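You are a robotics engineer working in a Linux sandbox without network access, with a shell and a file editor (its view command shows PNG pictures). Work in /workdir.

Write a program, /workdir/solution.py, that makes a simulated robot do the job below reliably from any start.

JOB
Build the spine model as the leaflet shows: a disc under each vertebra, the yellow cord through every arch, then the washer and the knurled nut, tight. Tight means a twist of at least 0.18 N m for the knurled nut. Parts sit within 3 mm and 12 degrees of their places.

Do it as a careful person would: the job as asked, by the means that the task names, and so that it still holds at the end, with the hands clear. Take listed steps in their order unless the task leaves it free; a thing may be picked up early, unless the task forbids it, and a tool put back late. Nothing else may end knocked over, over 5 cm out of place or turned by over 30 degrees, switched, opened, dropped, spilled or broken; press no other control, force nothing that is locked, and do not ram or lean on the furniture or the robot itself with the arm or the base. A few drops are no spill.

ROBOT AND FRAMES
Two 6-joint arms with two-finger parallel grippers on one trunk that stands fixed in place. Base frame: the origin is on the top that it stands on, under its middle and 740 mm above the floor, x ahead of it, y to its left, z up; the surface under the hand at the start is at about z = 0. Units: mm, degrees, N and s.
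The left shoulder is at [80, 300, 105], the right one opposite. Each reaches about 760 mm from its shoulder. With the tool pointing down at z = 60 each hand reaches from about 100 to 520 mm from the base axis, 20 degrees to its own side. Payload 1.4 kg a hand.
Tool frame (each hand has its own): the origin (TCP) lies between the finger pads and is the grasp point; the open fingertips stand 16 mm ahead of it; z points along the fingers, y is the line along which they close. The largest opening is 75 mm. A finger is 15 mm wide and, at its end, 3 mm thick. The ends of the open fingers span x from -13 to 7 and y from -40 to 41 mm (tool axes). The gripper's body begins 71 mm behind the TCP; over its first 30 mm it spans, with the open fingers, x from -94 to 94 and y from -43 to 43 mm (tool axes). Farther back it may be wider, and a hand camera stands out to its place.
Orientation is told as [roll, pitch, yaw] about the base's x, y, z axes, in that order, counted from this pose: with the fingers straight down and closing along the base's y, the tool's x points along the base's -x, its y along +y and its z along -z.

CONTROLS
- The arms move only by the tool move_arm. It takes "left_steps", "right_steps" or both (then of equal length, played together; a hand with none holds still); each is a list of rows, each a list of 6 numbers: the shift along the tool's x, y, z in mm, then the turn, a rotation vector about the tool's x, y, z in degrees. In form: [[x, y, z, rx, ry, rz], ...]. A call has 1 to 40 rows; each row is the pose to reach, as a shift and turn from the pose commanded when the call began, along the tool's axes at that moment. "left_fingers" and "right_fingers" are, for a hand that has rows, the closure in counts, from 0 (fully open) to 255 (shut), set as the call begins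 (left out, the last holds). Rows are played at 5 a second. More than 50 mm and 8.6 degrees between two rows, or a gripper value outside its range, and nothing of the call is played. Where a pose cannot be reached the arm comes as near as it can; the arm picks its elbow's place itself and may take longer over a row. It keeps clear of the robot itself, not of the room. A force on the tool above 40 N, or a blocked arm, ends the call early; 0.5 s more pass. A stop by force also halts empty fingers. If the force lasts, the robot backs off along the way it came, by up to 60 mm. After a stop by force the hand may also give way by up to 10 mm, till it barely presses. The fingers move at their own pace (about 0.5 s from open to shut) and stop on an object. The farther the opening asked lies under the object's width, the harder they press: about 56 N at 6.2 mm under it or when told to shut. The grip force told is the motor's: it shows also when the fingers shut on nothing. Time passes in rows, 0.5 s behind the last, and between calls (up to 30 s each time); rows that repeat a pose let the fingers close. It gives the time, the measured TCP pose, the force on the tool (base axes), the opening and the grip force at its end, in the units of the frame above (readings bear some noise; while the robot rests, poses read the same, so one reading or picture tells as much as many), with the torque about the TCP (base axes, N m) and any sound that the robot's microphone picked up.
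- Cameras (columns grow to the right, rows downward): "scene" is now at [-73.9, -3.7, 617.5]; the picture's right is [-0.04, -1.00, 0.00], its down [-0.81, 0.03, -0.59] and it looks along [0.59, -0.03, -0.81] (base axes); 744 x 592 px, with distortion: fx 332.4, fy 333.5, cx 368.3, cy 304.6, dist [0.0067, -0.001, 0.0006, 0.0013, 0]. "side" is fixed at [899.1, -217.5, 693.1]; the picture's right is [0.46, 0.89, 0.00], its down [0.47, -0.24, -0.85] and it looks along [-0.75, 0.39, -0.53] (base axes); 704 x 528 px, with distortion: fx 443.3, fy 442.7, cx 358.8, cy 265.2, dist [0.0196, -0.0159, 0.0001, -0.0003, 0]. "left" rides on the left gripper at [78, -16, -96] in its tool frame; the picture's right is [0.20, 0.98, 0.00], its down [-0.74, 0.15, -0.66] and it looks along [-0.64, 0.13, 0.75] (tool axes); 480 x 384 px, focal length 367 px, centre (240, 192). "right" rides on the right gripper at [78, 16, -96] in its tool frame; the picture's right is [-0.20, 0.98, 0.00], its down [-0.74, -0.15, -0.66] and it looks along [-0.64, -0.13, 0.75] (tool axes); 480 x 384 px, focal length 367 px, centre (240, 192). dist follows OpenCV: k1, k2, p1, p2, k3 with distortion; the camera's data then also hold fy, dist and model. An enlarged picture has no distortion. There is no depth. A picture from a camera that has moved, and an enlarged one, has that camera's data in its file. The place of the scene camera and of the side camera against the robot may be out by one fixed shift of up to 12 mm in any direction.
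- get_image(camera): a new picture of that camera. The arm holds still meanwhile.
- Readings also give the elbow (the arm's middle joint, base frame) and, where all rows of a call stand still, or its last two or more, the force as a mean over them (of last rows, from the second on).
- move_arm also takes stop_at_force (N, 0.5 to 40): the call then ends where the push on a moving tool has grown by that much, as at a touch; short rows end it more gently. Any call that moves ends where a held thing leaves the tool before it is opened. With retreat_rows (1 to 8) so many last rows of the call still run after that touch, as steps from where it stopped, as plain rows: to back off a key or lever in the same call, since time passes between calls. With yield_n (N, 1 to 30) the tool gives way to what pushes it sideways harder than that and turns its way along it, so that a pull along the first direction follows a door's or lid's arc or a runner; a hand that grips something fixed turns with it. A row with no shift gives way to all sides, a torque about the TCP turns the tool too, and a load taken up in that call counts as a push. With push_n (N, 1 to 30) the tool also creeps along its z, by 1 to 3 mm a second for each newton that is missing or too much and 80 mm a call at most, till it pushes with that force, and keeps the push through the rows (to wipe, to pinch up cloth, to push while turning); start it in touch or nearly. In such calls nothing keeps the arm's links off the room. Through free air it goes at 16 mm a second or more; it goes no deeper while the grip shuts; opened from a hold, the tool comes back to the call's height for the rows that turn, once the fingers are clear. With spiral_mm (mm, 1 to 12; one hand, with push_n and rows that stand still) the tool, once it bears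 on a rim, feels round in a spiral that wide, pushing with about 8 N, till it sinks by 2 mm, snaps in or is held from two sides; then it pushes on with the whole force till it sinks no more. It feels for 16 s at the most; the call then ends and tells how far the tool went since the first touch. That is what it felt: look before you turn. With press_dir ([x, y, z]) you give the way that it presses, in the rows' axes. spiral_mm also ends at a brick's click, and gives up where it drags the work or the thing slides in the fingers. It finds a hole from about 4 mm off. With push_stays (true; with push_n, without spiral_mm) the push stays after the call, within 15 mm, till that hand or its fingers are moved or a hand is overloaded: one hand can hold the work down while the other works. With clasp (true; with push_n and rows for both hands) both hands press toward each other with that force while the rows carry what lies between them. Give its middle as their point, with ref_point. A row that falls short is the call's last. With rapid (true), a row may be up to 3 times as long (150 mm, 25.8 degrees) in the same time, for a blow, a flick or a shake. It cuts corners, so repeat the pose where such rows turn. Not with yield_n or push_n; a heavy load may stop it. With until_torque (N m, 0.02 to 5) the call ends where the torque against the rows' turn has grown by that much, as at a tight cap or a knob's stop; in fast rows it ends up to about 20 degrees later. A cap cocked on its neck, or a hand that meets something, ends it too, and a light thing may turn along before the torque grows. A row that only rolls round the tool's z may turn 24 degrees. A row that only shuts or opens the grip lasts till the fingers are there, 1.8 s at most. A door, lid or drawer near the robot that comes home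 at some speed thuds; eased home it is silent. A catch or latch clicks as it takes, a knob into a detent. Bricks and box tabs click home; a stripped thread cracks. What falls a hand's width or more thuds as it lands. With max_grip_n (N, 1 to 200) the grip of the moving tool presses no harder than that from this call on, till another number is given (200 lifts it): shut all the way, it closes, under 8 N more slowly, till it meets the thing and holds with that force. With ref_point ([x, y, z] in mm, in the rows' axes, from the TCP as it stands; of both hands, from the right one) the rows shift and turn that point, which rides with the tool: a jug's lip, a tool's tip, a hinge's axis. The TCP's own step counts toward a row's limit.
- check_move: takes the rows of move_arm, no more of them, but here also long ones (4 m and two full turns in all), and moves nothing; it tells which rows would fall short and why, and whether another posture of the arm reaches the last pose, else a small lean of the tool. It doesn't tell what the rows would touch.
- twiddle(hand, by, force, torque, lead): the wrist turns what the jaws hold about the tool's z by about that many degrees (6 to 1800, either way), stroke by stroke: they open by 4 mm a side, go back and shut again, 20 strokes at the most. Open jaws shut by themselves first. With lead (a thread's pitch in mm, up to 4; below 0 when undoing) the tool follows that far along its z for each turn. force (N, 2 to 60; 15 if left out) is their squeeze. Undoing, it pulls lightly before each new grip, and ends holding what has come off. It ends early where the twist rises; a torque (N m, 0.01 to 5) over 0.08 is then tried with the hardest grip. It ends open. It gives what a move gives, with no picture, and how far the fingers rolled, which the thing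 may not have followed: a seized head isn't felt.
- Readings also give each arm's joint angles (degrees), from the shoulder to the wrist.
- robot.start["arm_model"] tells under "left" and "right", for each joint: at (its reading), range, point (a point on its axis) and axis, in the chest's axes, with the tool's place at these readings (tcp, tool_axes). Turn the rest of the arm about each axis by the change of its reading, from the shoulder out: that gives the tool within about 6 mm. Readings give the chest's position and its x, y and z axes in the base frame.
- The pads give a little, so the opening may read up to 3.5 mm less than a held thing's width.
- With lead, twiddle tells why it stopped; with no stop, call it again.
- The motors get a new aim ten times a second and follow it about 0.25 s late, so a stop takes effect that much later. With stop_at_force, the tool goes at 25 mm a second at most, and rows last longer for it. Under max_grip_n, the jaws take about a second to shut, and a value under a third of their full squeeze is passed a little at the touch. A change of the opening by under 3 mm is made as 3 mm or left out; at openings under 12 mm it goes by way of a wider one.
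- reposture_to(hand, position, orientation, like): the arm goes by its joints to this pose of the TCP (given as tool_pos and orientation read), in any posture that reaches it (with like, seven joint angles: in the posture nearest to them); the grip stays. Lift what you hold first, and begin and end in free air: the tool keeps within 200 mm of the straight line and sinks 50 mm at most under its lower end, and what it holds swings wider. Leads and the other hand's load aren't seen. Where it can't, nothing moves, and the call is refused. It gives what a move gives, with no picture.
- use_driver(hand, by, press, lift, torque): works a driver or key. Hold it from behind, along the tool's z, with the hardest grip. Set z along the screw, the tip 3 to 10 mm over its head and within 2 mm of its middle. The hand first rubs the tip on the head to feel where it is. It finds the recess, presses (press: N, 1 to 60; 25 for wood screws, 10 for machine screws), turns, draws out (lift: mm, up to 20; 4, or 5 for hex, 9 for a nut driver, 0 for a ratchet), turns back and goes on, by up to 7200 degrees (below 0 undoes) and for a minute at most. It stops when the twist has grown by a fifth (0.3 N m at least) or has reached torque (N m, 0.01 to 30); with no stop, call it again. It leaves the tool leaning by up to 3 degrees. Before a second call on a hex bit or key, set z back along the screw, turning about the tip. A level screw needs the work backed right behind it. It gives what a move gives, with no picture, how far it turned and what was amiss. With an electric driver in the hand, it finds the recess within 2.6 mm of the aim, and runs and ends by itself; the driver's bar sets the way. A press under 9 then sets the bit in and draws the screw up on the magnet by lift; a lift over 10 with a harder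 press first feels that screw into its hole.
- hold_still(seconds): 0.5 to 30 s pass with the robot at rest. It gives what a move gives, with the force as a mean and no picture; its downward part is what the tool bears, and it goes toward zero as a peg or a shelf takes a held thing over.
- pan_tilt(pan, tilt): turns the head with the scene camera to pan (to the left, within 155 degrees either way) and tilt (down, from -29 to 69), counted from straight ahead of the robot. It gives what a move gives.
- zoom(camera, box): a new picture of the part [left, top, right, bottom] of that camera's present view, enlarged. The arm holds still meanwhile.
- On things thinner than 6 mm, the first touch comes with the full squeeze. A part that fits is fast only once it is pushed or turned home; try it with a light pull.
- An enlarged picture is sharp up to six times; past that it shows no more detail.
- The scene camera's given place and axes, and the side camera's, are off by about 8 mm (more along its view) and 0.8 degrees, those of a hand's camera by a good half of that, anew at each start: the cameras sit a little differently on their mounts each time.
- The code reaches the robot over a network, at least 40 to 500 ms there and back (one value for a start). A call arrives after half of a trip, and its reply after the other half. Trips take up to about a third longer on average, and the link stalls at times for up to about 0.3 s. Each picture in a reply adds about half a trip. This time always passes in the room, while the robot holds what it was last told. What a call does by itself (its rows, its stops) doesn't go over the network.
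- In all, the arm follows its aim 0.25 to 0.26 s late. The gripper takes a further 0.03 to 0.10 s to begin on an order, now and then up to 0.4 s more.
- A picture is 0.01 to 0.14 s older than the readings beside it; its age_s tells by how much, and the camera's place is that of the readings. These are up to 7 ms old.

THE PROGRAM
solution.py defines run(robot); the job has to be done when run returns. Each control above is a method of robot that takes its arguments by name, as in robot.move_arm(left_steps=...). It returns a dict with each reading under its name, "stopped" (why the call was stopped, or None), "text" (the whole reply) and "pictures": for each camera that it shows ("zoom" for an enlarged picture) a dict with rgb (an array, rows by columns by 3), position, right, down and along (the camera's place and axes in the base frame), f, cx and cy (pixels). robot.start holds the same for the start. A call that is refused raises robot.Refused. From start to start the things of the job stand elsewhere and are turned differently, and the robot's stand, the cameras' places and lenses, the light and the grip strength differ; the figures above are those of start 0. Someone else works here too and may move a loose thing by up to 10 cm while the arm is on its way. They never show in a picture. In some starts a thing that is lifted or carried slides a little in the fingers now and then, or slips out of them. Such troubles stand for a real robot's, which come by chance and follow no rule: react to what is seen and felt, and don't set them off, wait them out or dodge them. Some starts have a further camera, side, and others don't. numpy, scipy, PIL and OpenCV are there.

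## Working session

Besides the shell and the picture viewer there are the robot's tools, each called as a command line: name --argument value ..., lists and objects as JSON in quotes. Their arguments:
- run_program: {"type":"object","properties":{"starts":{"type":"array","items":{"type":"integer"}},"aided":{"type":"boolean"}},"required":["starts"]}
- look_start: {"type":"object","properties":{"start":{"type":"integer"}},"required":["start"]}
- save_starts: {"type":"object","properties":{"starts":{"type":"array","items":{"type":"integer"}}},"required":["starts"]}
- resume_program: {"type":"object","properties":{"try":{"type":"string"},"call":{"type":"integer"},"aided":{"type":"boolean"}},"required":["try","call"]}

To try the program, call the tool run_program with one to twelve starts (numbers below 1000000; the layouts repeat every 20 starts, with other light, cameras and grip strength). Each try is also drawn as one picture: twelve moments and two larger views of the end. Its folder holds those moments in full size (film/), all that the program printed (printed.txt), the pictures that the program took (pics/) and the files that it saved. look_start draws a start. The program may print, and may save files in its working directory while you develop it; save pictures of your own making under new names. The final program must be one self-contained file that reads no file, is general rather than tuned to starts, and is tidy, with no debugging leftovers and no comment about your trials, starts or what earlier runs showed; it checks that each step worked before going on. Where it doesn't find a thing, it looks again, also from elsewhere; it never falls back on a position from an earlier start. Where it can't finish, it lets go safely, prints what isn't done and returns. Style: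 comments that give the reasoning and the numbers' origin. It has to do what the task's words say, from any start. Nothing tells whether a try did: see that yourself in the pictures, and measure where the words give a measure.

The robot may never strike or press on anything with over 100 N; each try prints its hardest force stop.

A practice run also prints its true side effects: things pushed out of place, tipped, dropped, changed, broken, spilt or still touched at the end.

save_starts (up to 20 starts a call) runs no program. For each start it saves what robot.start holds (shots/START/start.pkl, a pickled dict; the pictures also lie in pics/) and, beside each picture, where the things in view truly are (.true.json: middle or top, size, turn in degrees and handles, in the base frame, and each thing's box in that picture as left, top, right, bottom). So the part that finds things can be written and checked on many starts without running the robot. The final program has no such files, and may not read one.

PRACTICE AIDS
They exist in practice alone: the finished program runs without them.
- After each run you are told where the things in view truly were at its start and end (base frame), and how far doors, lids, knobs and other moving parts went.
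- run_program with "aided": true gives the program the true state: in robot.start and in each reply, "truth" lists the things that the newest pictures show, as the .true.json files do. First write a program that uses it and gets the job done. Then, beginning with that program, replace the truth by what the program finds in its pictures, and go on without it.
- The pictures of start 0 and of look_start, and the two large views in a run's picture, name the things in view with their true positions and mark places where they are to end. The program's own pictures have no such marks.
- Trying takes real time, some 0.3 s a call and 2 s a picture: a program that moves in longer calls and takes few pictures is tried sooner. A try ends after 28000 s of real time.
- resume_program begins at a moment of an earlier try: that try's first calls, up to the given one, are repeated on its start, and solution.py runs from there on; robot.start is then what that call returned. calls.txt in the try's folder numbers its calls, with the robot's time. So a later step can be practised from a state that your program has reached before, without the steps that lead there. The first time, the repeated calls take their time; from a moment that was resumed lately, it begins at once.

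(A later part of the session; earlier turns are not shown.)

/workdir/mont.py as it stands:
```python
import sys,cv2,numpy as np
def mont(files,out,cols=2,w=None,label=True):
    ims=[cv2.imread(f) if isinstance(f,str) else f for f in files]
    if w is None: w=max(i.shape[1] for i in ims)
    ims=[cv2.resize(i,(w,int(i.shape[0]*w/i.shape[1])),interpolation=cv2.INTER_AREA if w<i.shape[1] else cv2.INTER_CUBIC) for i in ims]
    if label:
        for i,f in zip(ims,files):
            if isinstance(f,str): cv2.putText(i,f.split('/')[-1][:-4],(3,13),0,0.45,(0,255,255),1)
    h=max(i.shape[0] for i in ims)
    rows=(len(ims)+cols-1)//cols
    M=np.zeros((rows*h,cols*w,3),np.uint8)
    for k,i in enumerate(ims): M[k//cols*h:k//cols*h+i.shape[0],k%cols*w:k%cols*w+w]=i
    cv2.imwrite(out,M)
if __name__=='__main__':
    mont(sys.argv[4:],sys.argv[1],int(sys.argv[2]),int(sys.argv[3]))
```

run_program --starts '[30,109,116,65,117,25,114,110]'

```text
start 30: the program ran to its end; ended at 468 s after 304 calls; force stops 0; side effects: none; picture: runs/042_start30/film.png
truly, at the start (base frame, mm): spine stand middle [330.0, -18.0, 129.0], turned -93.0 degrees; spinal disc middle [291.0, 115.0, 14.0], turned -76.0 degrees; purple vertebra middle [427.0, -234.0, 22.0], turned -83.0 degrees; spinal disc middle [393.0, 222.0, 14.0], turned -131.0 degrees; blue vertebra middle [412.0, 98.0, 22.0], turned -103.0 degrees; spinal disc middle [488.0, 207.0, 14.0], turned -158.0 degrees; green vertebra middle [272.0, -154.0, 22.0], turned -88.0 degrees; spinal disc middle [252.0, -250.0, 14.0], turned -161.0 degrees; orange vertebra middle [259.0, 249.0, 24.0], turned 173.0 degrees; spinal disc middle [328.0, -286.0, 14.0], turned -70.0 degrees; red vertebra middle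 [383.0, -146.0, 22.0], turned -99.0 degrees; thick washer middle [554.0, 217.0, 2.0], turned 56.0 degrees; knurled nut middle [487.0, -77.0, 18.0], turned -70.0 degrees; muscle stimulator middle [302.0, -382.0, 59.0], turned -3.0 degrees; suction unit middle [562.0, -397.0, 59.0], turned -3.0 degrees; electrotherapy board middle [427.0, -479.0, 5.0], turned -3.0 degrees
truly, at the end (base frame, mm): spine stand middle [330.0, -18.0, 129.0], turned -93.0 degrees; spinal disc middle [291.0, 115.0, 14.0], turned -76.0 degrees; purple vertebra middle [427.0, -234.0, 22.0], turned -83.0 degrees; spinal disc middle [393.0, 222.0, 14.0], turned -131.0 degrees; blue vertebra middle [412.0, 98.0, 22.0], turned -103.0 degrees; spinal disc middle [488.0, 207.0, 14.0], turned -158.0 degrees; green vertebra middle [272.0, -154.0, 22.0], turned -88.0 degrees; spinal disc middle [252.0, -250.0, 14.0], turned -161.0 degrees; orange vertebra middle [259.0, 249.0, 24.0], turned 173.0 degrees; spinal disc middle [328.0, -286.0, 14.0], turned -70.0 degrees; red vertebra middle [383.0, -146.0, 22.0], turned -99.0 degrees; thick washer middle [557.0, 214.0, 2.0], turned 77.0 degrees; knurled nut middle [487.0, -77.0, 18.0], turned -70.0 degrees; green plug middle [199.0, -464.0, 17.0], turned 87.0 degrees; yellow plug middle [197.0, -495.0, 17.0], turned 87.0 degrees; muscle stimulator middle [302.0, -382.0, 59.0], turned -3.0 degrees
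Setback: the fingers did not close on the washer.
Setback: the left arm stopped: stopped in row 4 (left hand): the held thing left the tool; the commanded pose is now the measured one.
Done: all parts are on the rod, and the nut took a twist of 0.00 N m.

start 109: the program ran to its end; ended at 253 s after 151 calls; force stops 0; side effects: none; picture: runs/042_start109/film.png
truly, at the start (base frame, mm): spine stand middle [317.0, -2.0, 129.0], turned -86.0 degrees; spinal disc middle [261.0, 96.0, 14.0], turned 180.0 degrees; purple vertebra middle [441.0, -204.0, 22.0], turned -76.0 degrees; spinal disc middle [345.0, 269.0, 14.0], turned 85.0 degrees; blue vertebra middle [383.0, 123.0, 22.0], turned -96.0 degrees; spinal disc middle [544.0, 287.0, 4.0], turned 119.0 degrees; green vertebra middle [277.0, -145.0, 22.0], turned -81.0 degrees; spinal disc middle [242.0, -243.0, 14.0], turned -86.0 degrees; orange vertebra middle [254.0, 265.0, 22.0], turned 1.0 degrees; spinal disc middle [316.0, -251.0, 14.0], turned -103.0 degrees; red vertebra middle [386.0, -122.0, 22.0], turned -92.0 degrees; thick washer middle [445.0, 82.0, 12.0], turned -86.0 degrees; knurled nut middle [453.0, 21.0, 18.0], turned -61.0 degrees; muscle stimulator middle [337.0, -365.0, 59.0], turned 3.0 degrees; electrotherapy board middle [472.0, -448.0, 5.0], turned 3.0 degrees; blue shorts middle [509.0, 450.0, 33.0], its own corners (two of the hem, then the upper outer ends) [[561.0, 444.0, 1.0], [548.0, 563.0, 1.0], [439.0, 570.0, 5.0], [421.0, 420.0, 3.0]], the middle of its top edge [487.0, 528.0, 1.0], 19% lying open
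truly, at the end (base frame, mm): spine stand middle [317.0, -2.0, 129.0], turned -86.0 degrees; spinal disc middle [261.0, 96.0, 14.0], turned 180.0 degrees; purple vertebra middle [441.0, -204.0, 22.0], turned -76.0 degrees; spinal disc middle [345.0, 269.0, 14.0], turned 85.0 degrees; blue vertebra middle [374.0, 124.0, 22.0], turned -97.0 degrees; spinal disc middle [544.0, 287.0, 4.0], turned 119.0 degrees; green vertebra middle [277.0, -145.0, 22.0], turned -81.0 degrees; spinal disc middle [242.0, -243.0, 14.0], turned -86.0 degrees; orange vertebra middle [254.0, 265.0, 22.0], turned 1.0 degrees; spinal disc middle [316.0, -251.0, 14.0], turned -103.0 degrees; red vertebra middle [386.0, -122.0, 22.0], turned -92.0 degrees; thick washer middle [444.0, 85.0, 12.0], turned -122.0 degrees; knurled nut middle [453.0, 21.0, 18.0], turned -61.0 degrees; red plug middle [248.0, -551.0, 17.0], turned 94.0 degrees; blue plug middle [250.0, -582.0, 17.0], turned 95.0 degrees; muscle stimulator middle [337.0, -365.0, 59.0], turned 3.0 degrees
Setback: the washer is not where it was.
Setback: the left arm stopped: stopped in row 6 (left hand): the held thing left the tool; the commanded pose is now the measured one.
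Setback: the washer is not where it was.
Setback: the washer is not where it was.
Done: all parts are on the rod, and the nut took a twist of 0.00 N m.

start 116: the program ran to its end; ended at 145 s after 97 calls; force stops 0; side effects: none; picture: runs/042_start116/film.png
truly, at the start (base frame, mm): spine stand middle [353.0, -27.0, 129.0], turned -94.0 degrees; spinal disc middle [283.0, 90.0, 14.0], turned 156.0 degrees; purple vertebra middle [448.0, -244.0, 22.0], turned -84.0 degrees; spinal disc middle [416.0, 195.0, 14.0], turned -94.0 degrees; blue vertebra middle [435.0, 88.0, 22.0], turned -104.0 degrees; spinal disc middle [499.0, 198.0, 14.0], turned -160.0 degrees; green vertebra middle [293.0, -163.0, 22.0], turned -89.0 degrees; spinal disc middle [270.0, -283.0, 14.0], turned 177.0 degrees; orange vertebra middle [317.0, 185.0, 22.0], turned -102.0 degrees; spinal disc middle [335.0, -258.0, 14.0], turned -94.0 degrees; red vertebra middle [404.0, -155.0, 22.0], turned -100.0 degrees; thick washer middle [582.0, 203.0, 2.0], turned -99.0 degrees; knurled nut middle [477.0, -68.0, 18.0], turned 76.0 degrees; muscle stimulator middle [318.0, -375.0, 59.0], turned -4.0 degrees; suction unit middle [577.0, -395.0, 59.0], turned -4.0 degrees; electrotherapy board middle [441.0, -475.0, 5.0], turned -4.0 degrees
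truly, at the end (base frame, mm): spine stand middle [353.0, -27.0, 129.0], turned -94.0 degrees; spinal disc middle [283.0, 90.0, 14.0], turned 156.0 degrees; purple vertebra middle [448.0, -244.0, 22.0], turned -84.0 degrees; spinal disc middle [416.0, 195.0, 14.0], turned -94.0 degrees; blue vertebra middle [435.0, 88.0, 22.0], turned -104.0 degrees; spinal disc middle [499.0, 198.0, 14.0], turned -160.0 degrees; green vertebra middle [293.0, -163.0, 22.0], turned -89.0 degrees; spinal disc middle [270.0, -283.0, 14.0], turned 177.0 degrees; orange vertebra middle [317.0, 185.0, 22.0], turned -102.0 degrees; spinal disc middle [335.0, -258.0, 14.0], turned -94.0 degrees; red vertebra middle [404.0, -155.0, 22.0], turned -100.0 degrees; thick washer middle [668.0, 252.0, 2.0], turned -96.0 degrees; knurled nut middle [477.0, -68.0, 18.0], turned 76.0 degrees; muscle stimulator middle [318.0, -375.0, 59.0], turned -4.0 degrees; yellow lead middle [438.0, -504.0, 13.0]; black lead middle [436.0, -534.0, 13.0]
Setback: the fingers did not close on the washer.
Setback: no hand can get at the washer.
Done: all parts are on the rod, and the nut took a twist of 0.00 N m.

start 65: the program ran to its end; ended at 482 s after 295 calls; force stops 0; side effects: none; picture: runs/042_start65/film.png
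truly, at the start (base frame, mm): spine stand middle [279.0, 3.0, 129.0], turned -90.0 degrees; spinal disc middle [222.0, 123.0, 14.0], turned -90.0 degrees; purple vertebra middle [398.0, -231.0, 22.0], turned 80.0 degrees; spinal disc middle [327.0, 228.0, 14.0], turned -90.0 degrees; blue vertebra middle [353.0, 124.0, 22.0], turned -100.0 degrees; spinal disc middle [396.0, 254.0, 14.0], turned -44.0 degrees; green vertebra middle [229.0, -136.0, 22.0], turned -85.0 degrees; spinal disc middle [210.0, -238.0, 14.0], turned -106.0 degrees; orange vertebra middle [228.0, 212.0, 22.0], turned -98.0 degrees; spinal disc middle [277.0, -229.0, 14.0], turned -90.0 degrees; red vertebra middle [339.0, -121.0, 22.0], turned -96.0 degrees; thick washer middle [412.0, 78.0, 12.0], turned -90.0 degrees; knurled nut middle [439.0, -109.0, 18.0], turned -96.0 degrees; muscle stimulator middle [289.0, -390.0, 59.0], turned 1.0 degrees; blue shorts middle [491.0, 418.0, 33.0], its own corners (two of the hem, then the upper outer ends) [[542.0, 410.0, 1.0], [534.0, 530.0, 1.0], [425.0, 541.0, 5.0], [402.0, 391.0, 3.0]], the middle of its top edge [472.0, 496.0, 1.0], 19% lying open; suction unit middle [549.0, -386.0, 59.0], turned 1.0 degrees
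truly, at the end (base frame, mm): spine stand middle [279.0, 3.0, 129.0], turned -90.0 degrees; spinal disc middle [222.0, 123.0, 14.0], turned -90.0 degrees; purple vertebra middle [398.0, -231.0, 22.0], turned 80.0 degrees; spinal disc middle [327.0, 228.0, 14.0], turned -90.0 degrees; blue vertebra middle [353.0, 124.0, 22.0], turned -100.0 degrees; spinal disc middle [396.0, 254.0, 14.0], turned -44.0 degrees; green vertebra middle [229.0, -136.0, 22.0], turned -85.0 degrees; spinal disc middle [210.0, -238.0, 14.0], turned -106.0 degrees; orange vertebra middle [228.0, 212.0, 22.0], turned -98.0 degrees; spinal disc middle [277.0, -229.0, 14.0], turned -90.0 degrees; red vertebra middle [339.0, -121.0, 22.0], turned -96.0 degrees; thick washer middle [409.0, 83.0, 12.0], turned -97.0 degrees; knurled nut middle [439.0, -109.0, 18.0], turned -96.0 degrees; muscle stimulator middle [289.0, -390.0, 59.0], turned 1.0 degrees; yellow lead middle [421.0, -507.0, 13.0]; black lead middle [421.0, -537.0, 13.0]
Setback: the washer is not where it was.
Setback: the washer is not where it was.
Done: all parts are on the rod, and the nut took a twist of 0.00 N m.

start 117: the program ran to its end; ended at 451 s after 269 calls; force stops 0; side effects: none; picture: runs/042_start117/film.png
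truly, at the start (base frame, mm): spine stand middle [310.0, 46.0, 129.0], turned -83.0 degrees; spinal disc middle [246.0, 191.0, 14.0], turned 142.0 degrees; purple vertebra middle [443.0, -150.0, 22.0], turned -73.0 degrees; spinal disc middle [331.0, 276.0, 14.0], turned -83.0 degrees; blue vertebra middle [369.0, 175.0, 22.0], turned -93.0 degrees; spinal disc middle [429.0, 310.0, 14.0], turned 53.0 degrees; green vertebra middle [251.0, -108.0, 22.0], turned 87.0 degrees; spinal disc middle [246.0, -198.0, 14.0], turned -83.0 degrees; orange vertebra middle [205.0, 300.0, 24.0], turned -129.0 degrees; spinal disc middle [335.0, -184.0, 14.0], turned -83.0 degrees; red vertebra middle [383.0, -70.0, 22.0], turned -89.0 degrees; thick washer middle [433.0, 137.0, 12.0], turned -83.0 degrees; knurled nut middle [481.0, -62.0, 18.0], turned -119.0 degrees; muscle stimulator middle [346.0, -317.0, 59.0], turned 7.0 degrees; electrotherapy board middle [485.0, -391.0, 5.0], turned 7.0 degrees; yellow lead middle [488.0, -420.0, 13.0]
truly, at the end (base frame, mm): spine stand middle [310.0, 46.0, 129.0], turned -83.0 degrees; spinal disc middle [246.0, 191.0, 14.0], turned 142.0 degrees; purple vertebra middle [443.0, -150.0, 22.0], turned -73.0 degrees; spinal disc middle [331.0, 276.0, 14.0], turned -83.0 degrees; blue vertebra middle [369.0, 175.0, 22.0], turned -93.0 degrees; spinal disc middle [429.0, 310.0, 14.0], turned 53.0 degrees; green vertebra middle [251.0, -108.0, 22.0], turned 87.0 degrees; spinal disc middle [246.0, -198.0, 14.0], turned -83.0 degrees; orange vertebra middle [206.0, 301.0, 24.0], turned -128.0 degrees; spinal disc middle [335.0, -184.0, 14.0], turned -83.0 degrees; red vertebra middle [384.0, -70.0, 22.0], turned -89.0 degrees;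 thick washer middle [434.0, 139.0, 12.0], turned -108.0 degrees; knurled nut middle [481.0, -62.0, 18.0], turned -119.0 degrees; black plug middle [265.0, -477.0, 17.0], turned 101.0 degrees; red plug middle [269.0, -508.0, 17.0], turned 97.0 degrees; yellow plug middle [262.0, -447.0, 17.0], turned 97.0 degrees
Done: all parts are on the rod, and the nut took a twist of 0.00 N m.

start 25: the program ran to its end; ended at 510 s after 307 calls; force stops 0; side effects: none; picture: runs/042_start25/film.png
truly, at the start (base frame, mm): spine stand middle [279.0, 3.0, 129.0], turned -90.0 degrees; spinal disc middle [222.0, 123.0, 14.0], turned -90.0 degrees; purple vertebra middle [398.0, -231.0, 22.0], turned 80.0 degrees; spinal disc middle [327.0, 228.0, 14.0], turned -90.0 degrees; blue vertebra middle [353.0, 124.0, 22.0], turned -100.0 degrees; spinal disc middle [396.0, 254.0, 14.0], turned -44.0 degrees; green vertebra middle [229.0, -136.0, 22.0], turned -85.0 degrees; spinal disc middle [210.0, -238.0, 14.0], turned -106.0 degrees; orange vertebra middle [228.0, 212.0, 22.0], turned -98.0 degrees; spinal disc middle [277.0, -229.0, 14.0], turned -90.0 degrees; red vertebra middle [339.0, -121.0, 22.0], turned -96.0 degrees; thick washer middle [412.0, 78.0, 12.0], turned -90.0 degrees; knurled nut middle [439.0, -109.0, 18.0], turned -96.0 degrees; muscle stimulator middle [289.0, -390.0, 59.0], turned 1.0 degrees; blue shorts middle [491.0, 418.0, 33.0], its own corners (two of the hem, then the upper outer ends) [[542.0, 410.0, 1.0], [534.0, 530.0, 1.0], [425.0, 541.0, 5.0], [402.0, 391.0, 3.0]], the middle of its top edge [472.0, 496.0, 1.0], 19% lying open; suction unit middle [549.0, -386.0, 59.0], turned 1.0 degrees
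truly, at the end (base frame, mm): spine stand middle [279.0, 3.0, 129.0], turned -90.0 degrees; spinal disc middle [222.0, 123.0, 14.0], turned -90.0 degrees; purple vertebra middle [398.0, -231.0, 22.0], turned 80.0 degrees; spinal disc middle [327.0, 228.0, 14.0], turned -90.0 degrees; blue vertebra middle [353.0, 125.0, 22.0], turned -97.0 degrees; spinal disc middle [396.0, 254.0, 14.0], turned -44.0 degrees; green vertebra middle [229.0, -136.0, 22.0], turned -85.0 degrees; spinal disc middle [210.0, -238.0, 14.0], turned -106.0 degrees; orange vertebra middle [229.0, 212.0, 22.0], turned -98.0 degrees; spinal disc middle [277.0, -229.0, 14.0], turned -90.0 degrees; red vertebra middle [339.0, -121.0, 22.0], turned -96.0 degrees; thick washer middle [412.0, 80.0, 12.0], turned -99.0 degrees; knurled nut middle [439.0, -109.0, 18.0], turned -96.0 degrees; green plug middle [192.0, -480.0, 17.0], turned 91.0 degrees; muscle stimulator middle [289.0, -390.0, 59.0], turned 1.0 degrees; green lead middle [420.0, -476.0, 13.0]
Setback: the left arm stopped: stopped in row 6 (left hand): the held thing left the tool; the commanded pose is now the measured one.
Done: all parts are on the rod, and the nut took a twist of 0.00 N m.

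start 114: the program ran to its end; ended at 552 s after 304 calls; force stops 0; side effects: none; picture: runs/042_start114/film.png
truly, at the start (base frame, mm): spine stand middle [316.0, 11.0, 129.0], turned -90.0 degrees; spinal disc middle [265.0, 157.0, 14.0], turned 108.0 degrees; purple vertebra middle [425.0, -199.0, 22.0], turned -80.0 degrees; spinal disc middle [354.0, 272.0, 14.0], turned -48.0 degrees; blue vertebra middle [390.0, 132.0, 22.0], turned -100.0 degrees; spinal disc middle [448.0, 249.0, 14.0], turned -122.0 degrees; green vertebra middle [265.0, -128.0, 22.0], turned -85.0 degrees; spinal disc middle [219.0, -236.0, 14.0], turned 170.0 degrees; orange vertebra middle [246.0, 298.0, 17.0], turned -54.0 degrees; spinal disc middle [313.0, -221.0, 14.0], turned -90.0 degrees; red vertebra middle [375.0, -114.0, 22.0], turned -96.0 degrees; thick washer middle [496.0, 283.0, 2.0], turned 77.0 degrees; knurled nut middle [474.0, 12.0, 18.0], turned -23.0 degrees; muscle stimulator middle [308.0, -354.0, 59.0], turned 0.0 degrees; electrotherapy board middle [438.0, -444.0, 5.0], turned 0.0 degrees; suction unit middle [568.0, -354.0, 59.0], turned 0.0 degrees
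truly, at the end (base frame, mm): spine stand middle [316.0, 11.0, 129.0], turned -90.0 degrees; spinal disc middle [265.0, 157.0, 14.0], turned 108.0 degrees; purple vertebra middle [425.0, -199.0, 22.0], turned -80.0 degrees; spinal disc middle [355.0, 272.0, 14.0], turned -48.0 degrees; blue vertebra middle [390.0, 130.0, 22.0], turned -101.0 degrees; spinal disc middle [449.0, 249.0, 14.0], turned -122.0 degrees; green vertebra middle [265.0, -128.0, 22.0], turned -85.0 degrees; spinal disc middle [219.0, -236.0, 14.0], turned 170.0 degrees; orange vertebra middle [246.0, 299.0, 16.0], turned -54.0 degrees; spinal disc middle [313.0, -221.0, 14.0], turned -90.0 degrees; red vertebra middle [375.0, -114.0, 22.0], turned -96.0 degrees; thick washer middle [463.0, 188.0, 12.0], turned 140.0 degrees; knurled nut middle [474.0, 12.0, 18.0], turned -23.0 degrees; muscle stimulator middle [308.0, -354.0, 59.0], turned 0.0 degrees; black lead middle [437.0, -503.0, 13.0]; yellow lead middle [437.0, -473.0, 13.0]
Setback: the washer is not where it was.
Done: all parts are on the rod, and the nut took a twist of 0.00 N m.

start 110: the program ran to its end; ended at 421 s after 292 calls; force stops 0; side effects: none; picture: runs/042_start110/film.png
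truly, at the start (base frame, mm): spine stand middle [330.0, -18.0, 129.0], turned -93.0 degrees; spinal disc middle [291.0, 115.0, 14.0], turned -76.0 degrees; purple vertebra middle [427.0, -234.0, 22.0], turned -83.0 degrees; spinal disc middle [393.0, 222.0, 14.0], turned -131.0 degrees; blue vertebra middle [412.0, 98.0, 22.0], turned -103.0 degrees; spinal disc middle [488.0, 207.0, 14.0], turned -158.0 degrees; green vertebra middle [272.0, -154.0, 22.0], turned -88.0 degrees; spinal disc middle [252.0, -250.0, 14.0], turned -161.0 degrees; orange vertebra middle [259.0, 249.0, 24.0], turned 173.0 degrees; spinal disc middle [328.0, -286.0, 14.0], turned -70.0 degrees; red vertebra middle [383.0, -146.0, 22.0], turned -99.0 degrees; thick washer middle [554.0, 217.0, 2.0], turned 56.0 degrees; knurled nut middle [487.0, -77.0, 18.0], turned -70.0 degrees; muscle stimulator middle [302.0, -382.0, 59.0], turned -3.0 degrees; suction unit middle [562.0, -397.0, 59.0], turned -3.0 degrees; electrotherapy board middle [427.0, -479.0, 5.0], turned -3.0 degrees
truly, at the end (base frame, mm): spine stand middle [330.0, -18.0, 129.0], turned -93.0 degrees; spinal disc middle [291.0, 115.0, 14.0], turned -76.0 degrees; purple vertebra middle [427.0, -234.0, 22.0], turned -83.0 degrees; spinal disc middle [393.0, 222.0, 14.0], turned -131.0 degrees; blue vertebra middle [412.0, 98.0, 22.0], turned -103.0 degrees; spinal disc middle [488.0, 207.0, 14.0], turned -158.0 degrees; green vertebra middle [272.0, -154.0, 22.0], turned -88.0 degrees; spinal disc middle [252.0, -250.0, 14.0], turned -161.0 degrees; orange vertebra middle [259.0, 249.0, 24.0], turned 173.0 degrees; spinal disc middle [328.0, -286.0, 14.0], turned -70.0 degrees; red vertebra middle [383.0, -146.0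, 22.0], turned -99.0 degrees; thick washer middle [559.0, 214.0, 2.0], turned 70.0 degrees; knurled nut middle [487.0, -77.0, 18.0], turned -70.0 degrees; green plug middle [199.0, -464.0, 17.0], turned 87.0 degrees; yellow plug middle [197.0, -495.0, 17.0], turned 87.0 degrees; muscle stimulator middle [302.0, -382.0, 59.0], turned -3.0 degrees
Setback: the fingers did not close on the washer.
Done: all parts are on the rod, and the nut took a twist of 0.00 N m.
```

```bash
cd /workdir && for s in 116 109 ; do echo == $s; grep -v -E ' cal |checkpoint|trim| mat | base ' runs/042_start$s/out.txt | tail -n +13 | cut -c1-150; done; echo; for s in 30 110 65 25 114; do d=runs/042_start$s; echo == $d $(grep -c gripped $d/out.txt) $(grep -c CARRIED $d/out.txt); grep -v -E 'trim|checkpoint' $d/out.txt | grep -B7 TROUBLE | cut -c1-150; done
```

```text
== 116
[68 106s] rod [350.47 -23.47  10.02] cord [ 30.55  -1.84 216.11] -3.45
[69 106s] fetch washer left -1.13 [585.15 209.01  -2.6 ] az -50.00 above 16.97
[72 118s] look washer 0.68 [585.16 207.89  -3.58] [ 0.01 -1.12 -0.99] 0.14 0.00
[75 122s] arrived [ 0.7  -0.87  2.63]
[76 122s] skid 2.08 -0.68
[77 123s] skid 2.06 0.10
[78 124s] before 1.78 0.09 -0.08 [585.16 207.89  -3.58]
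[79 128s] gripped 0.00 26.00 0.10 [ 0.48 -2.21 -0.31]
[81 131s] TROUBLE the fingers did not close on the washer
[89 137s] found washer 0.86 [667.13 258.43   0.  ] 0.00 0.00
[89 137s] TROUBLE no hand can get at the washer
[96 141s] TROUBLE no hand can get at the washer
[96 141s] LOST no hand can get at the washer
[97 145s] cpu 29.23 wall 150.58
== 109
[24 39s] no vantage 2
[30 52s] no vantage 6
[64 112s] rod [311.86  17.17   9.98] cord [ 29.86   4.44 216.21] 8.46
[65 112s] fetch washer left 2.11 [443.82 109.72   9.83] az -30.00 above 16.56
[68 123s] TROUBLE the washer is not where it was
[76 129s] found washer 0.77 [444.31 108.89  10.  ] 0.00 0.00
[76 129s] fetch washer left 2.00 [444.31 108.89  10.  ] az -40.00 above 16.56
[79 138s] look washer 0.79 [446.47 105.58   8.6 ] [ 2.16 -3.31 -1.4 ] -0.29 0.00
[82 142s] arrived [1.34 0.36 2.78]
[83 143s] skid 3.12 1.10
[84 144s] skid 3.79 1.44
[85 145s] before 2.05 -0.41 1.34 [446.47 105.58   8.6 ]
[86 148s] gripped 22.90 26.00 21.50 [ 1.9  -2.04  2.05]
[88 151s] TROUBLE the left arm stopped: stopped in row 6 (left hand): the held thing left the tool; the commanded pose is now the measured one
[96 158s] found blue vertebra 0.77 [354.29 147.24  10.  ] 0.00 0.00
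[96 158s] found washer 0.57 [413.89 129.8   10.  ] 0.00 0.00
[96 158s] shift washer left 7.00 5.49 [ 0.  0. -1.] -60.00
[99 170s] look washer 0.84 [412.41 128.76  11.06] [-1.48 -1.04  1.06] -0.30 0.00
[102 174s] arrived [0.15 0.81 1.49]
[103 175s] skid -0.59 0.94
[103 175s] skid -0.59 0.94
[103 175s] before -0.59 0.56 0.94 [412.41 128.76  11.06]
[104 178s] gripped 23.30 26.00 20.50 [-2.29 -0.19  0.95]
[111 190s] fetch washer left 3.64 [316.87 197.16  10.01] az -30.00 above 16.56
[114 194s] look washer 0.81 [321.22 195.4    8.71] [ 4.35 -1.76 -1.3 ] 0.33 0.00
[117 199s] arrived [ 0.85 -0.24  2.21]
[118 200s] skid 3.90 0.99
[119 201s] skid -0.10 1.61
[119 201s] before -0.10 -0.74 1.61 [321.22 195.4    8.71]
[120 204s] gripped 24.80 26.00 21.70 [-0.99 -0.4   1.31]
[122 207s] CARRIED 24.80
[128 218s] fetch washer left 2.08 [445.52 109.04   9.83] az -30.00 above 16.56
[130 219s] TROUBLE the washer is not where it was
[137 224s] found washer 0.76 [443.32 111.79  10.  ] 0.00 0.00
[137 224s] fetch washer left 2.12 [443.32 111.79  10.  ] az -30.00 above 16.56
[140 234s] TROUBLE the washer is not where it was
[147 238s] found washer 0.77 [443.31 111.77  10.  ] 0.00 0.00
[147 238s] fetch washer left 2.12 [443.31 111.77  10.  ] az -30.00 above 16.56
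[150 248s] TROUBLE the washer is not where it was
[150 248s] LOST the washer is not where it was
[151 252s] cpu 34.12 wall 272.43

== runs/042_start30 14 12
[119 196s] fetch washer left 0.70 [559.92 191.53  -2.42] az -50.00 above 16.97
[122 199s] look washer 0.72 [561.99 192.09  -0.93] [2.07 0.56 1.49] -0.45 0.00
[125 203s] arrived [-1.57 -0.2  -1.92]
[125 203s] skid -0.85 -1.92
[125 203s] skid -0.85 -1.92
[125 203s] before -0.85 -1.33 -1.92 [561.99 192.09  -0.93]
[126 207s] gripped 0.00 26.00 41.70 [ 2.5  -0.99 -0.07]
[128 210s] TROUBLE the fingers did not close on the washer
--
[204 319s] fetch washer left 0.80 [558.98 192.62  -2.42] az -40.00 above 16.97
[207 322s] look washer 0.72 [558.98 193.48  -1.26] [-0.01  0.86  1.16] -0.81 0.00
[210 326s] arrived [-1.17 -0.2  -1.74]
[210 326s] skid -0.75 -1.74
[210 326s] skid -0.75 -1.74
[210 326s] before -0.75 -0.92 -1.74 [558.98 193.48  -1.26]
[211 330s] gripped 23.00 26.00 26.80 [ 2.54 -0.36  0.24]
[213 332s] TROUBLE the left arm stopped: stopped in row 4 (left hand): the held thing left the tool; the commanded pose is now the measured one
== runs/042_start110 13 12
[86 141s] fetch washer left 0.73 [562.94 191.61  -2.81] az -40.00 above 16.97
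[89 143s] look washer 0.72 [562.64 192.64  -1.05] [-0.3   1.03  1.76] -0.40 0.00
[92 147s] arrived [-2.53  0.63 -0.2 ]
[93 148s] skid -2.45 -0.67
[94 149s] skid -0.36 -0.44
[94 149s] before -0.36 -0.36 -0.44 [562.64 192.64  -1.05]
[95 153s] gripped 0.20 26.00 0.00 [ 0.33 -0.36  0.6 ]
[97 156s] TROUBLE the fingers did not close on the washer
== runs/042_start65 12 12
[85 160s] arrived [-0.3  -0.21 -0.43]
[86 161s] skid 1.64 -0.87
[87 162s] skid 1.77 -0.52
[88 163s] before 0.52 0.06 -0.23 [420.27  85.23   8.91]
[89 166s] gripped 23.20 26.00 22.00 [ 0.51 -0.23 -0.31]
[91 169s] CARRIED 23.20
[97 179s] fetch washer left 2.29 [415.79  88.22   9.71] az -30.00 above 16.56
[100 182s] TROUBLE the washer is not where it was
--
[149 255s] arrived [ 0.58 -0.13 -0.55]
[150 256s] skid 1.31 -1.39
[151 257s] skid 1.44 -0.58
[152 258s] before 1.17 0.47 -0.52 [412.55  90.49   9.48]
[153 261s] gripped 22.90 26.00 21.80 [ 0.8   0.36 -0.77]
[155 264s] CARRIED 22.90
[161 274s] fetch washer left 2.29 [415.15  89.15   9.71] az -30.00 above 16.56
[164 278s] TROUBLE the washer is not where it was
== runs/042_start25 14 12
[61 118s] fetch washer left 2.12 [413.8   90.74   9.73] az -50.00 above 16.56
[64 129s] look washer 0.79 [416.1   88.41   8.34] [ 2.29 -2.33 -1.39] -0.37 0.00
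[67 134s] arrived [ 1.1  -0.23  0.45]
[68 135s] skid 1.68 0.04
[69 136s] skid 1.68 0.61
[70 137s] before 1.59 0.94 0.29 [416.1   88.41   8.34]
[71 140s] gripped 23.90 26.00 22.00 [ 1.42 -0.54  0.17]
[73 143s] TROUBLE the left arm stopped: stopped in row 6 (left hand): the held thing left the tool; the commanded pose is now the measured one
== runs/042_start114 13 12
[75 155s] arrived [0.17 0.86 0.57]
[76 156s] skid 1.35 -0.07
[77 157s] skid 0.55 0.18
[77 157s] before 0.55 -2.31 0.18 [510.24 280.04  -2.39]
[78 160s] gripped 25.10 26.00 20.90 [ 1.19 -1.28 -0.48]
[80 164s] CARRIED 23.20
[86 175s] fetch washer left -0.12 [512.1  280.75   0.47] az 70.00 above 16.97
[89 179s] TROUBLE the washer is not where it was
```

```bash
cd /workdir && cat show.py; cat py; cat dev.py | head -80; ls runs/042_start109 | head -30
```

```text
_shown=[]
def show(tag, patch, outline=None, shift=(0, 0), score=0):
    if isinstance(patch, Sighting): patch, outline, shift, score = patch.patch, patch.outline, patch.shift, patch.score
    k = 300 / patch.rgb.shape[0]
    im = patch.rgb[:, :, ::-1].copy(); im[patch.shown == 0, 2] //= 2
    im = cv2.resize(im, (300, 300), interpolation=cv2.INTER_CUBIC if k > 1 else cv2.INTER_AREA)
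    if outline is not None:
        for p in (((outline[::(2 if len(outline) > 120 else 1), :2] + shift) * patch.scale + patch.half + .5) * k).astype(int):
            if 0 <= p.min() and p.max() < 300: im[p[1], p[0]] = (0, 255, 255) if im[p[1], p[0]].mean() < 150 else (0, 0, 255)
    cv2.putText(im, '%d %s %.2f (%.1f %.1f)' % (_state['n'], tag, score, *shift), (2, 12), 0, .42, (255, 0, 255), 1)
    with open(_state.get('shown', 'shown.pkl'), 'ab') as f: _pickle.dump((_state['n'], tag, cv2.imencode('.jpg', im, [cv2.IMWRITE_JPEG_QUALITY, 92])[1]), f)

import io as _io, zlib as _zlib
def _freeze(job):
    class P(_pickle.Pickler):
        def persistent_id(s, o):
            if isinstance(o, type) and globals().get(o.__name__) is o: return ('g', o.__name__)
            if isinstance(o, Kind): return ('k', o.name)
            if o is job.link.robot: return ('r', '')
            if isinstance(o, np.ndarray) and o.size > 20000: return ('n', '')
    f = _io.BytesIO(); P(f).dump(job); return _zlib.compress(f.getvalue())
def _thaw(blob, robot):
    class U(_pickle.Unpickler):
        def persistent_load(s, p):
            return globals()[p[1]] if p[0] == 'g' else next(k for k in ORDER if k.name == p[1]) if p[0] == 'k' else robot if p[0] == 'r' else None
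    return U(_io.BytesIO(_zlib.decompress(blob))).load()
#!/bin/bash
# py 'code' : run with dev namespace
cd /workdir; python3 -c "from dev import *
$1"
"""offline helpers: import the modules in src as one namespace"""
import glob,pickle,json,numpy as np
np.set_printoptions(precision=2,suppress=True,linewidth=200)
for _f in sorted(glob.glob('/workdir/src/*.py')): exec(compile(open(_f).read(),_f,'exec'),globals())
class Fake:
    class Refused(Exception): pass
    def __init__(s,n): s.start=pickle.load(open(f'/workdir/shots/{n}/start.pkl','rb'))
def truth(n):
    T={}
    for f in sorted(glob.glob(f'/workdir/shots/{n}/pics/*.true.json')):
        for t in json.load(open(f))['things']:
            if 'centre' in t: T[(t['name'],tuple(t['centre']))]=t
    return list(T.values())
import pickle as _pickle, os
from mont import mont
_state={'n':0,'clock':0,'shown':'/tmp/shown.pkl'}
exec(open('/workdir/show.py').read())
quiet={'trim','found','cal'}
def log(*a): a[0] in quiet or print('[%d]'%_state['n'],*['%.2f'%b if isinstance(b,(float,np.floating)) else b for b in a])
def stream(f):
    out=[]
    with open(f,'rb') as h:
        while True:
            try: out.append(pickle.load(h))
            except Exception: return out
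def decode(r):
    r=dict(r); r['pictures']={k:{**p,'rgb':cv2.imdecode(p['rgb'],1)} for k,p in r['pictures'].items()}; return r
class End(BaseException): pass
class Replay:
    class Refused(Exception): pass
    def __init__(s,run):
        s.calls=stream(f'/workdir/runs/{run}/replay.pkl'); s.start=decode(s.calls[0][2]); s.i=0; _state['n']=0
    def __getattr__(s,name):
        def f(**kw):
            s.i+=1
            if s.i>=len(s.calls) or s.calls[s.i][0]!=name: raise End(s.i,name)
            if 'refused' in s.calls[s.i][2]: raise s.Refused(s.calls[s.i][2]['refused'])
            _state['n']+=1; return decode(s.calls[s.i][2])
        return f
def fresh():
    if os.path.exists('/tmp/shown.pkl'): os.remove('/tmp/shown.pkl')
def sheet(f='/tmp/shown.pkl',sel=lambda n,t:True,cols=6,w=300,most=30):
    L=[cv2.imdecode(i,1) for n,t,i in stream(f) if sel(n,t)]; print(len(L),'shown'); mont(L[:most],'/tmp/a.png',cols,w)
def true_parts(n):
    out=[]
    for t in truth(n%20):
        k=next((k for k in ORDER if k.name in t['name']),None)
        if k is None: continue
        c=np.array(t['centre'],float)
        if k in VERTEBRAE: c-=26.5*level(t['yaw']+90)
        out.append((k,c,wrap(t['yaw']+90),t['tilt']))
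    return out
def miss(n,part):
    m=(part.place+part.top)/2
    k,c,yaw,tilt=min((t for t in true_parts(n) if t[0] is part.kind),key=lambda t:np.linalg.norm(t[1]-m))
    return m-c,(wrap(part.yaw-yaw) if k in VERTEBRAE else 0),tilt

def load_state(run,call,robot=None):
    blob=dict(stream(f'/workdir/runs/{run}/states.pkl'))[call]
    return _thaw(blob,robot)
def checkpoint(job): pass
def at_call(run,call,src=None):
    """job as it was at a checkpoint, wired to the recorded replies that follow"""
    r=Replay(run); first=r.calls[0][1].get('first',0); r.i=call-first; _state['n']=call
    return load_state(src or run,call,r)
def pics(run,calls,cols=3,w=480):
    C=stream(f'/workdir/runs/{run}/replay.pkl'); first=C[0][1].get('first',0); ims=[]
    for n in calls:
        if not 0<n-first<len(C) or 'refused' in C[n-first][2]: continue
        for p in decode(C[n-first][2])['pictures'].values():
            im=np.ascontiguousarray(p['rgb'][:,:,::-1] if p['down'][2]<0 else p['rgb'][::-1,::-1,::-1]); cv2.putText(im,str(n),(3,15),0,.55,(255,0,255),2); ims.append(im)
    print(len(ims),'pictures'); mont(ims,'/tmp/a.png',cols,w)
calls.txt
film
film.png
out.txt
pics
printed.txt
replay.pkl
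shown.pkl
solution.py
states.pkl
```

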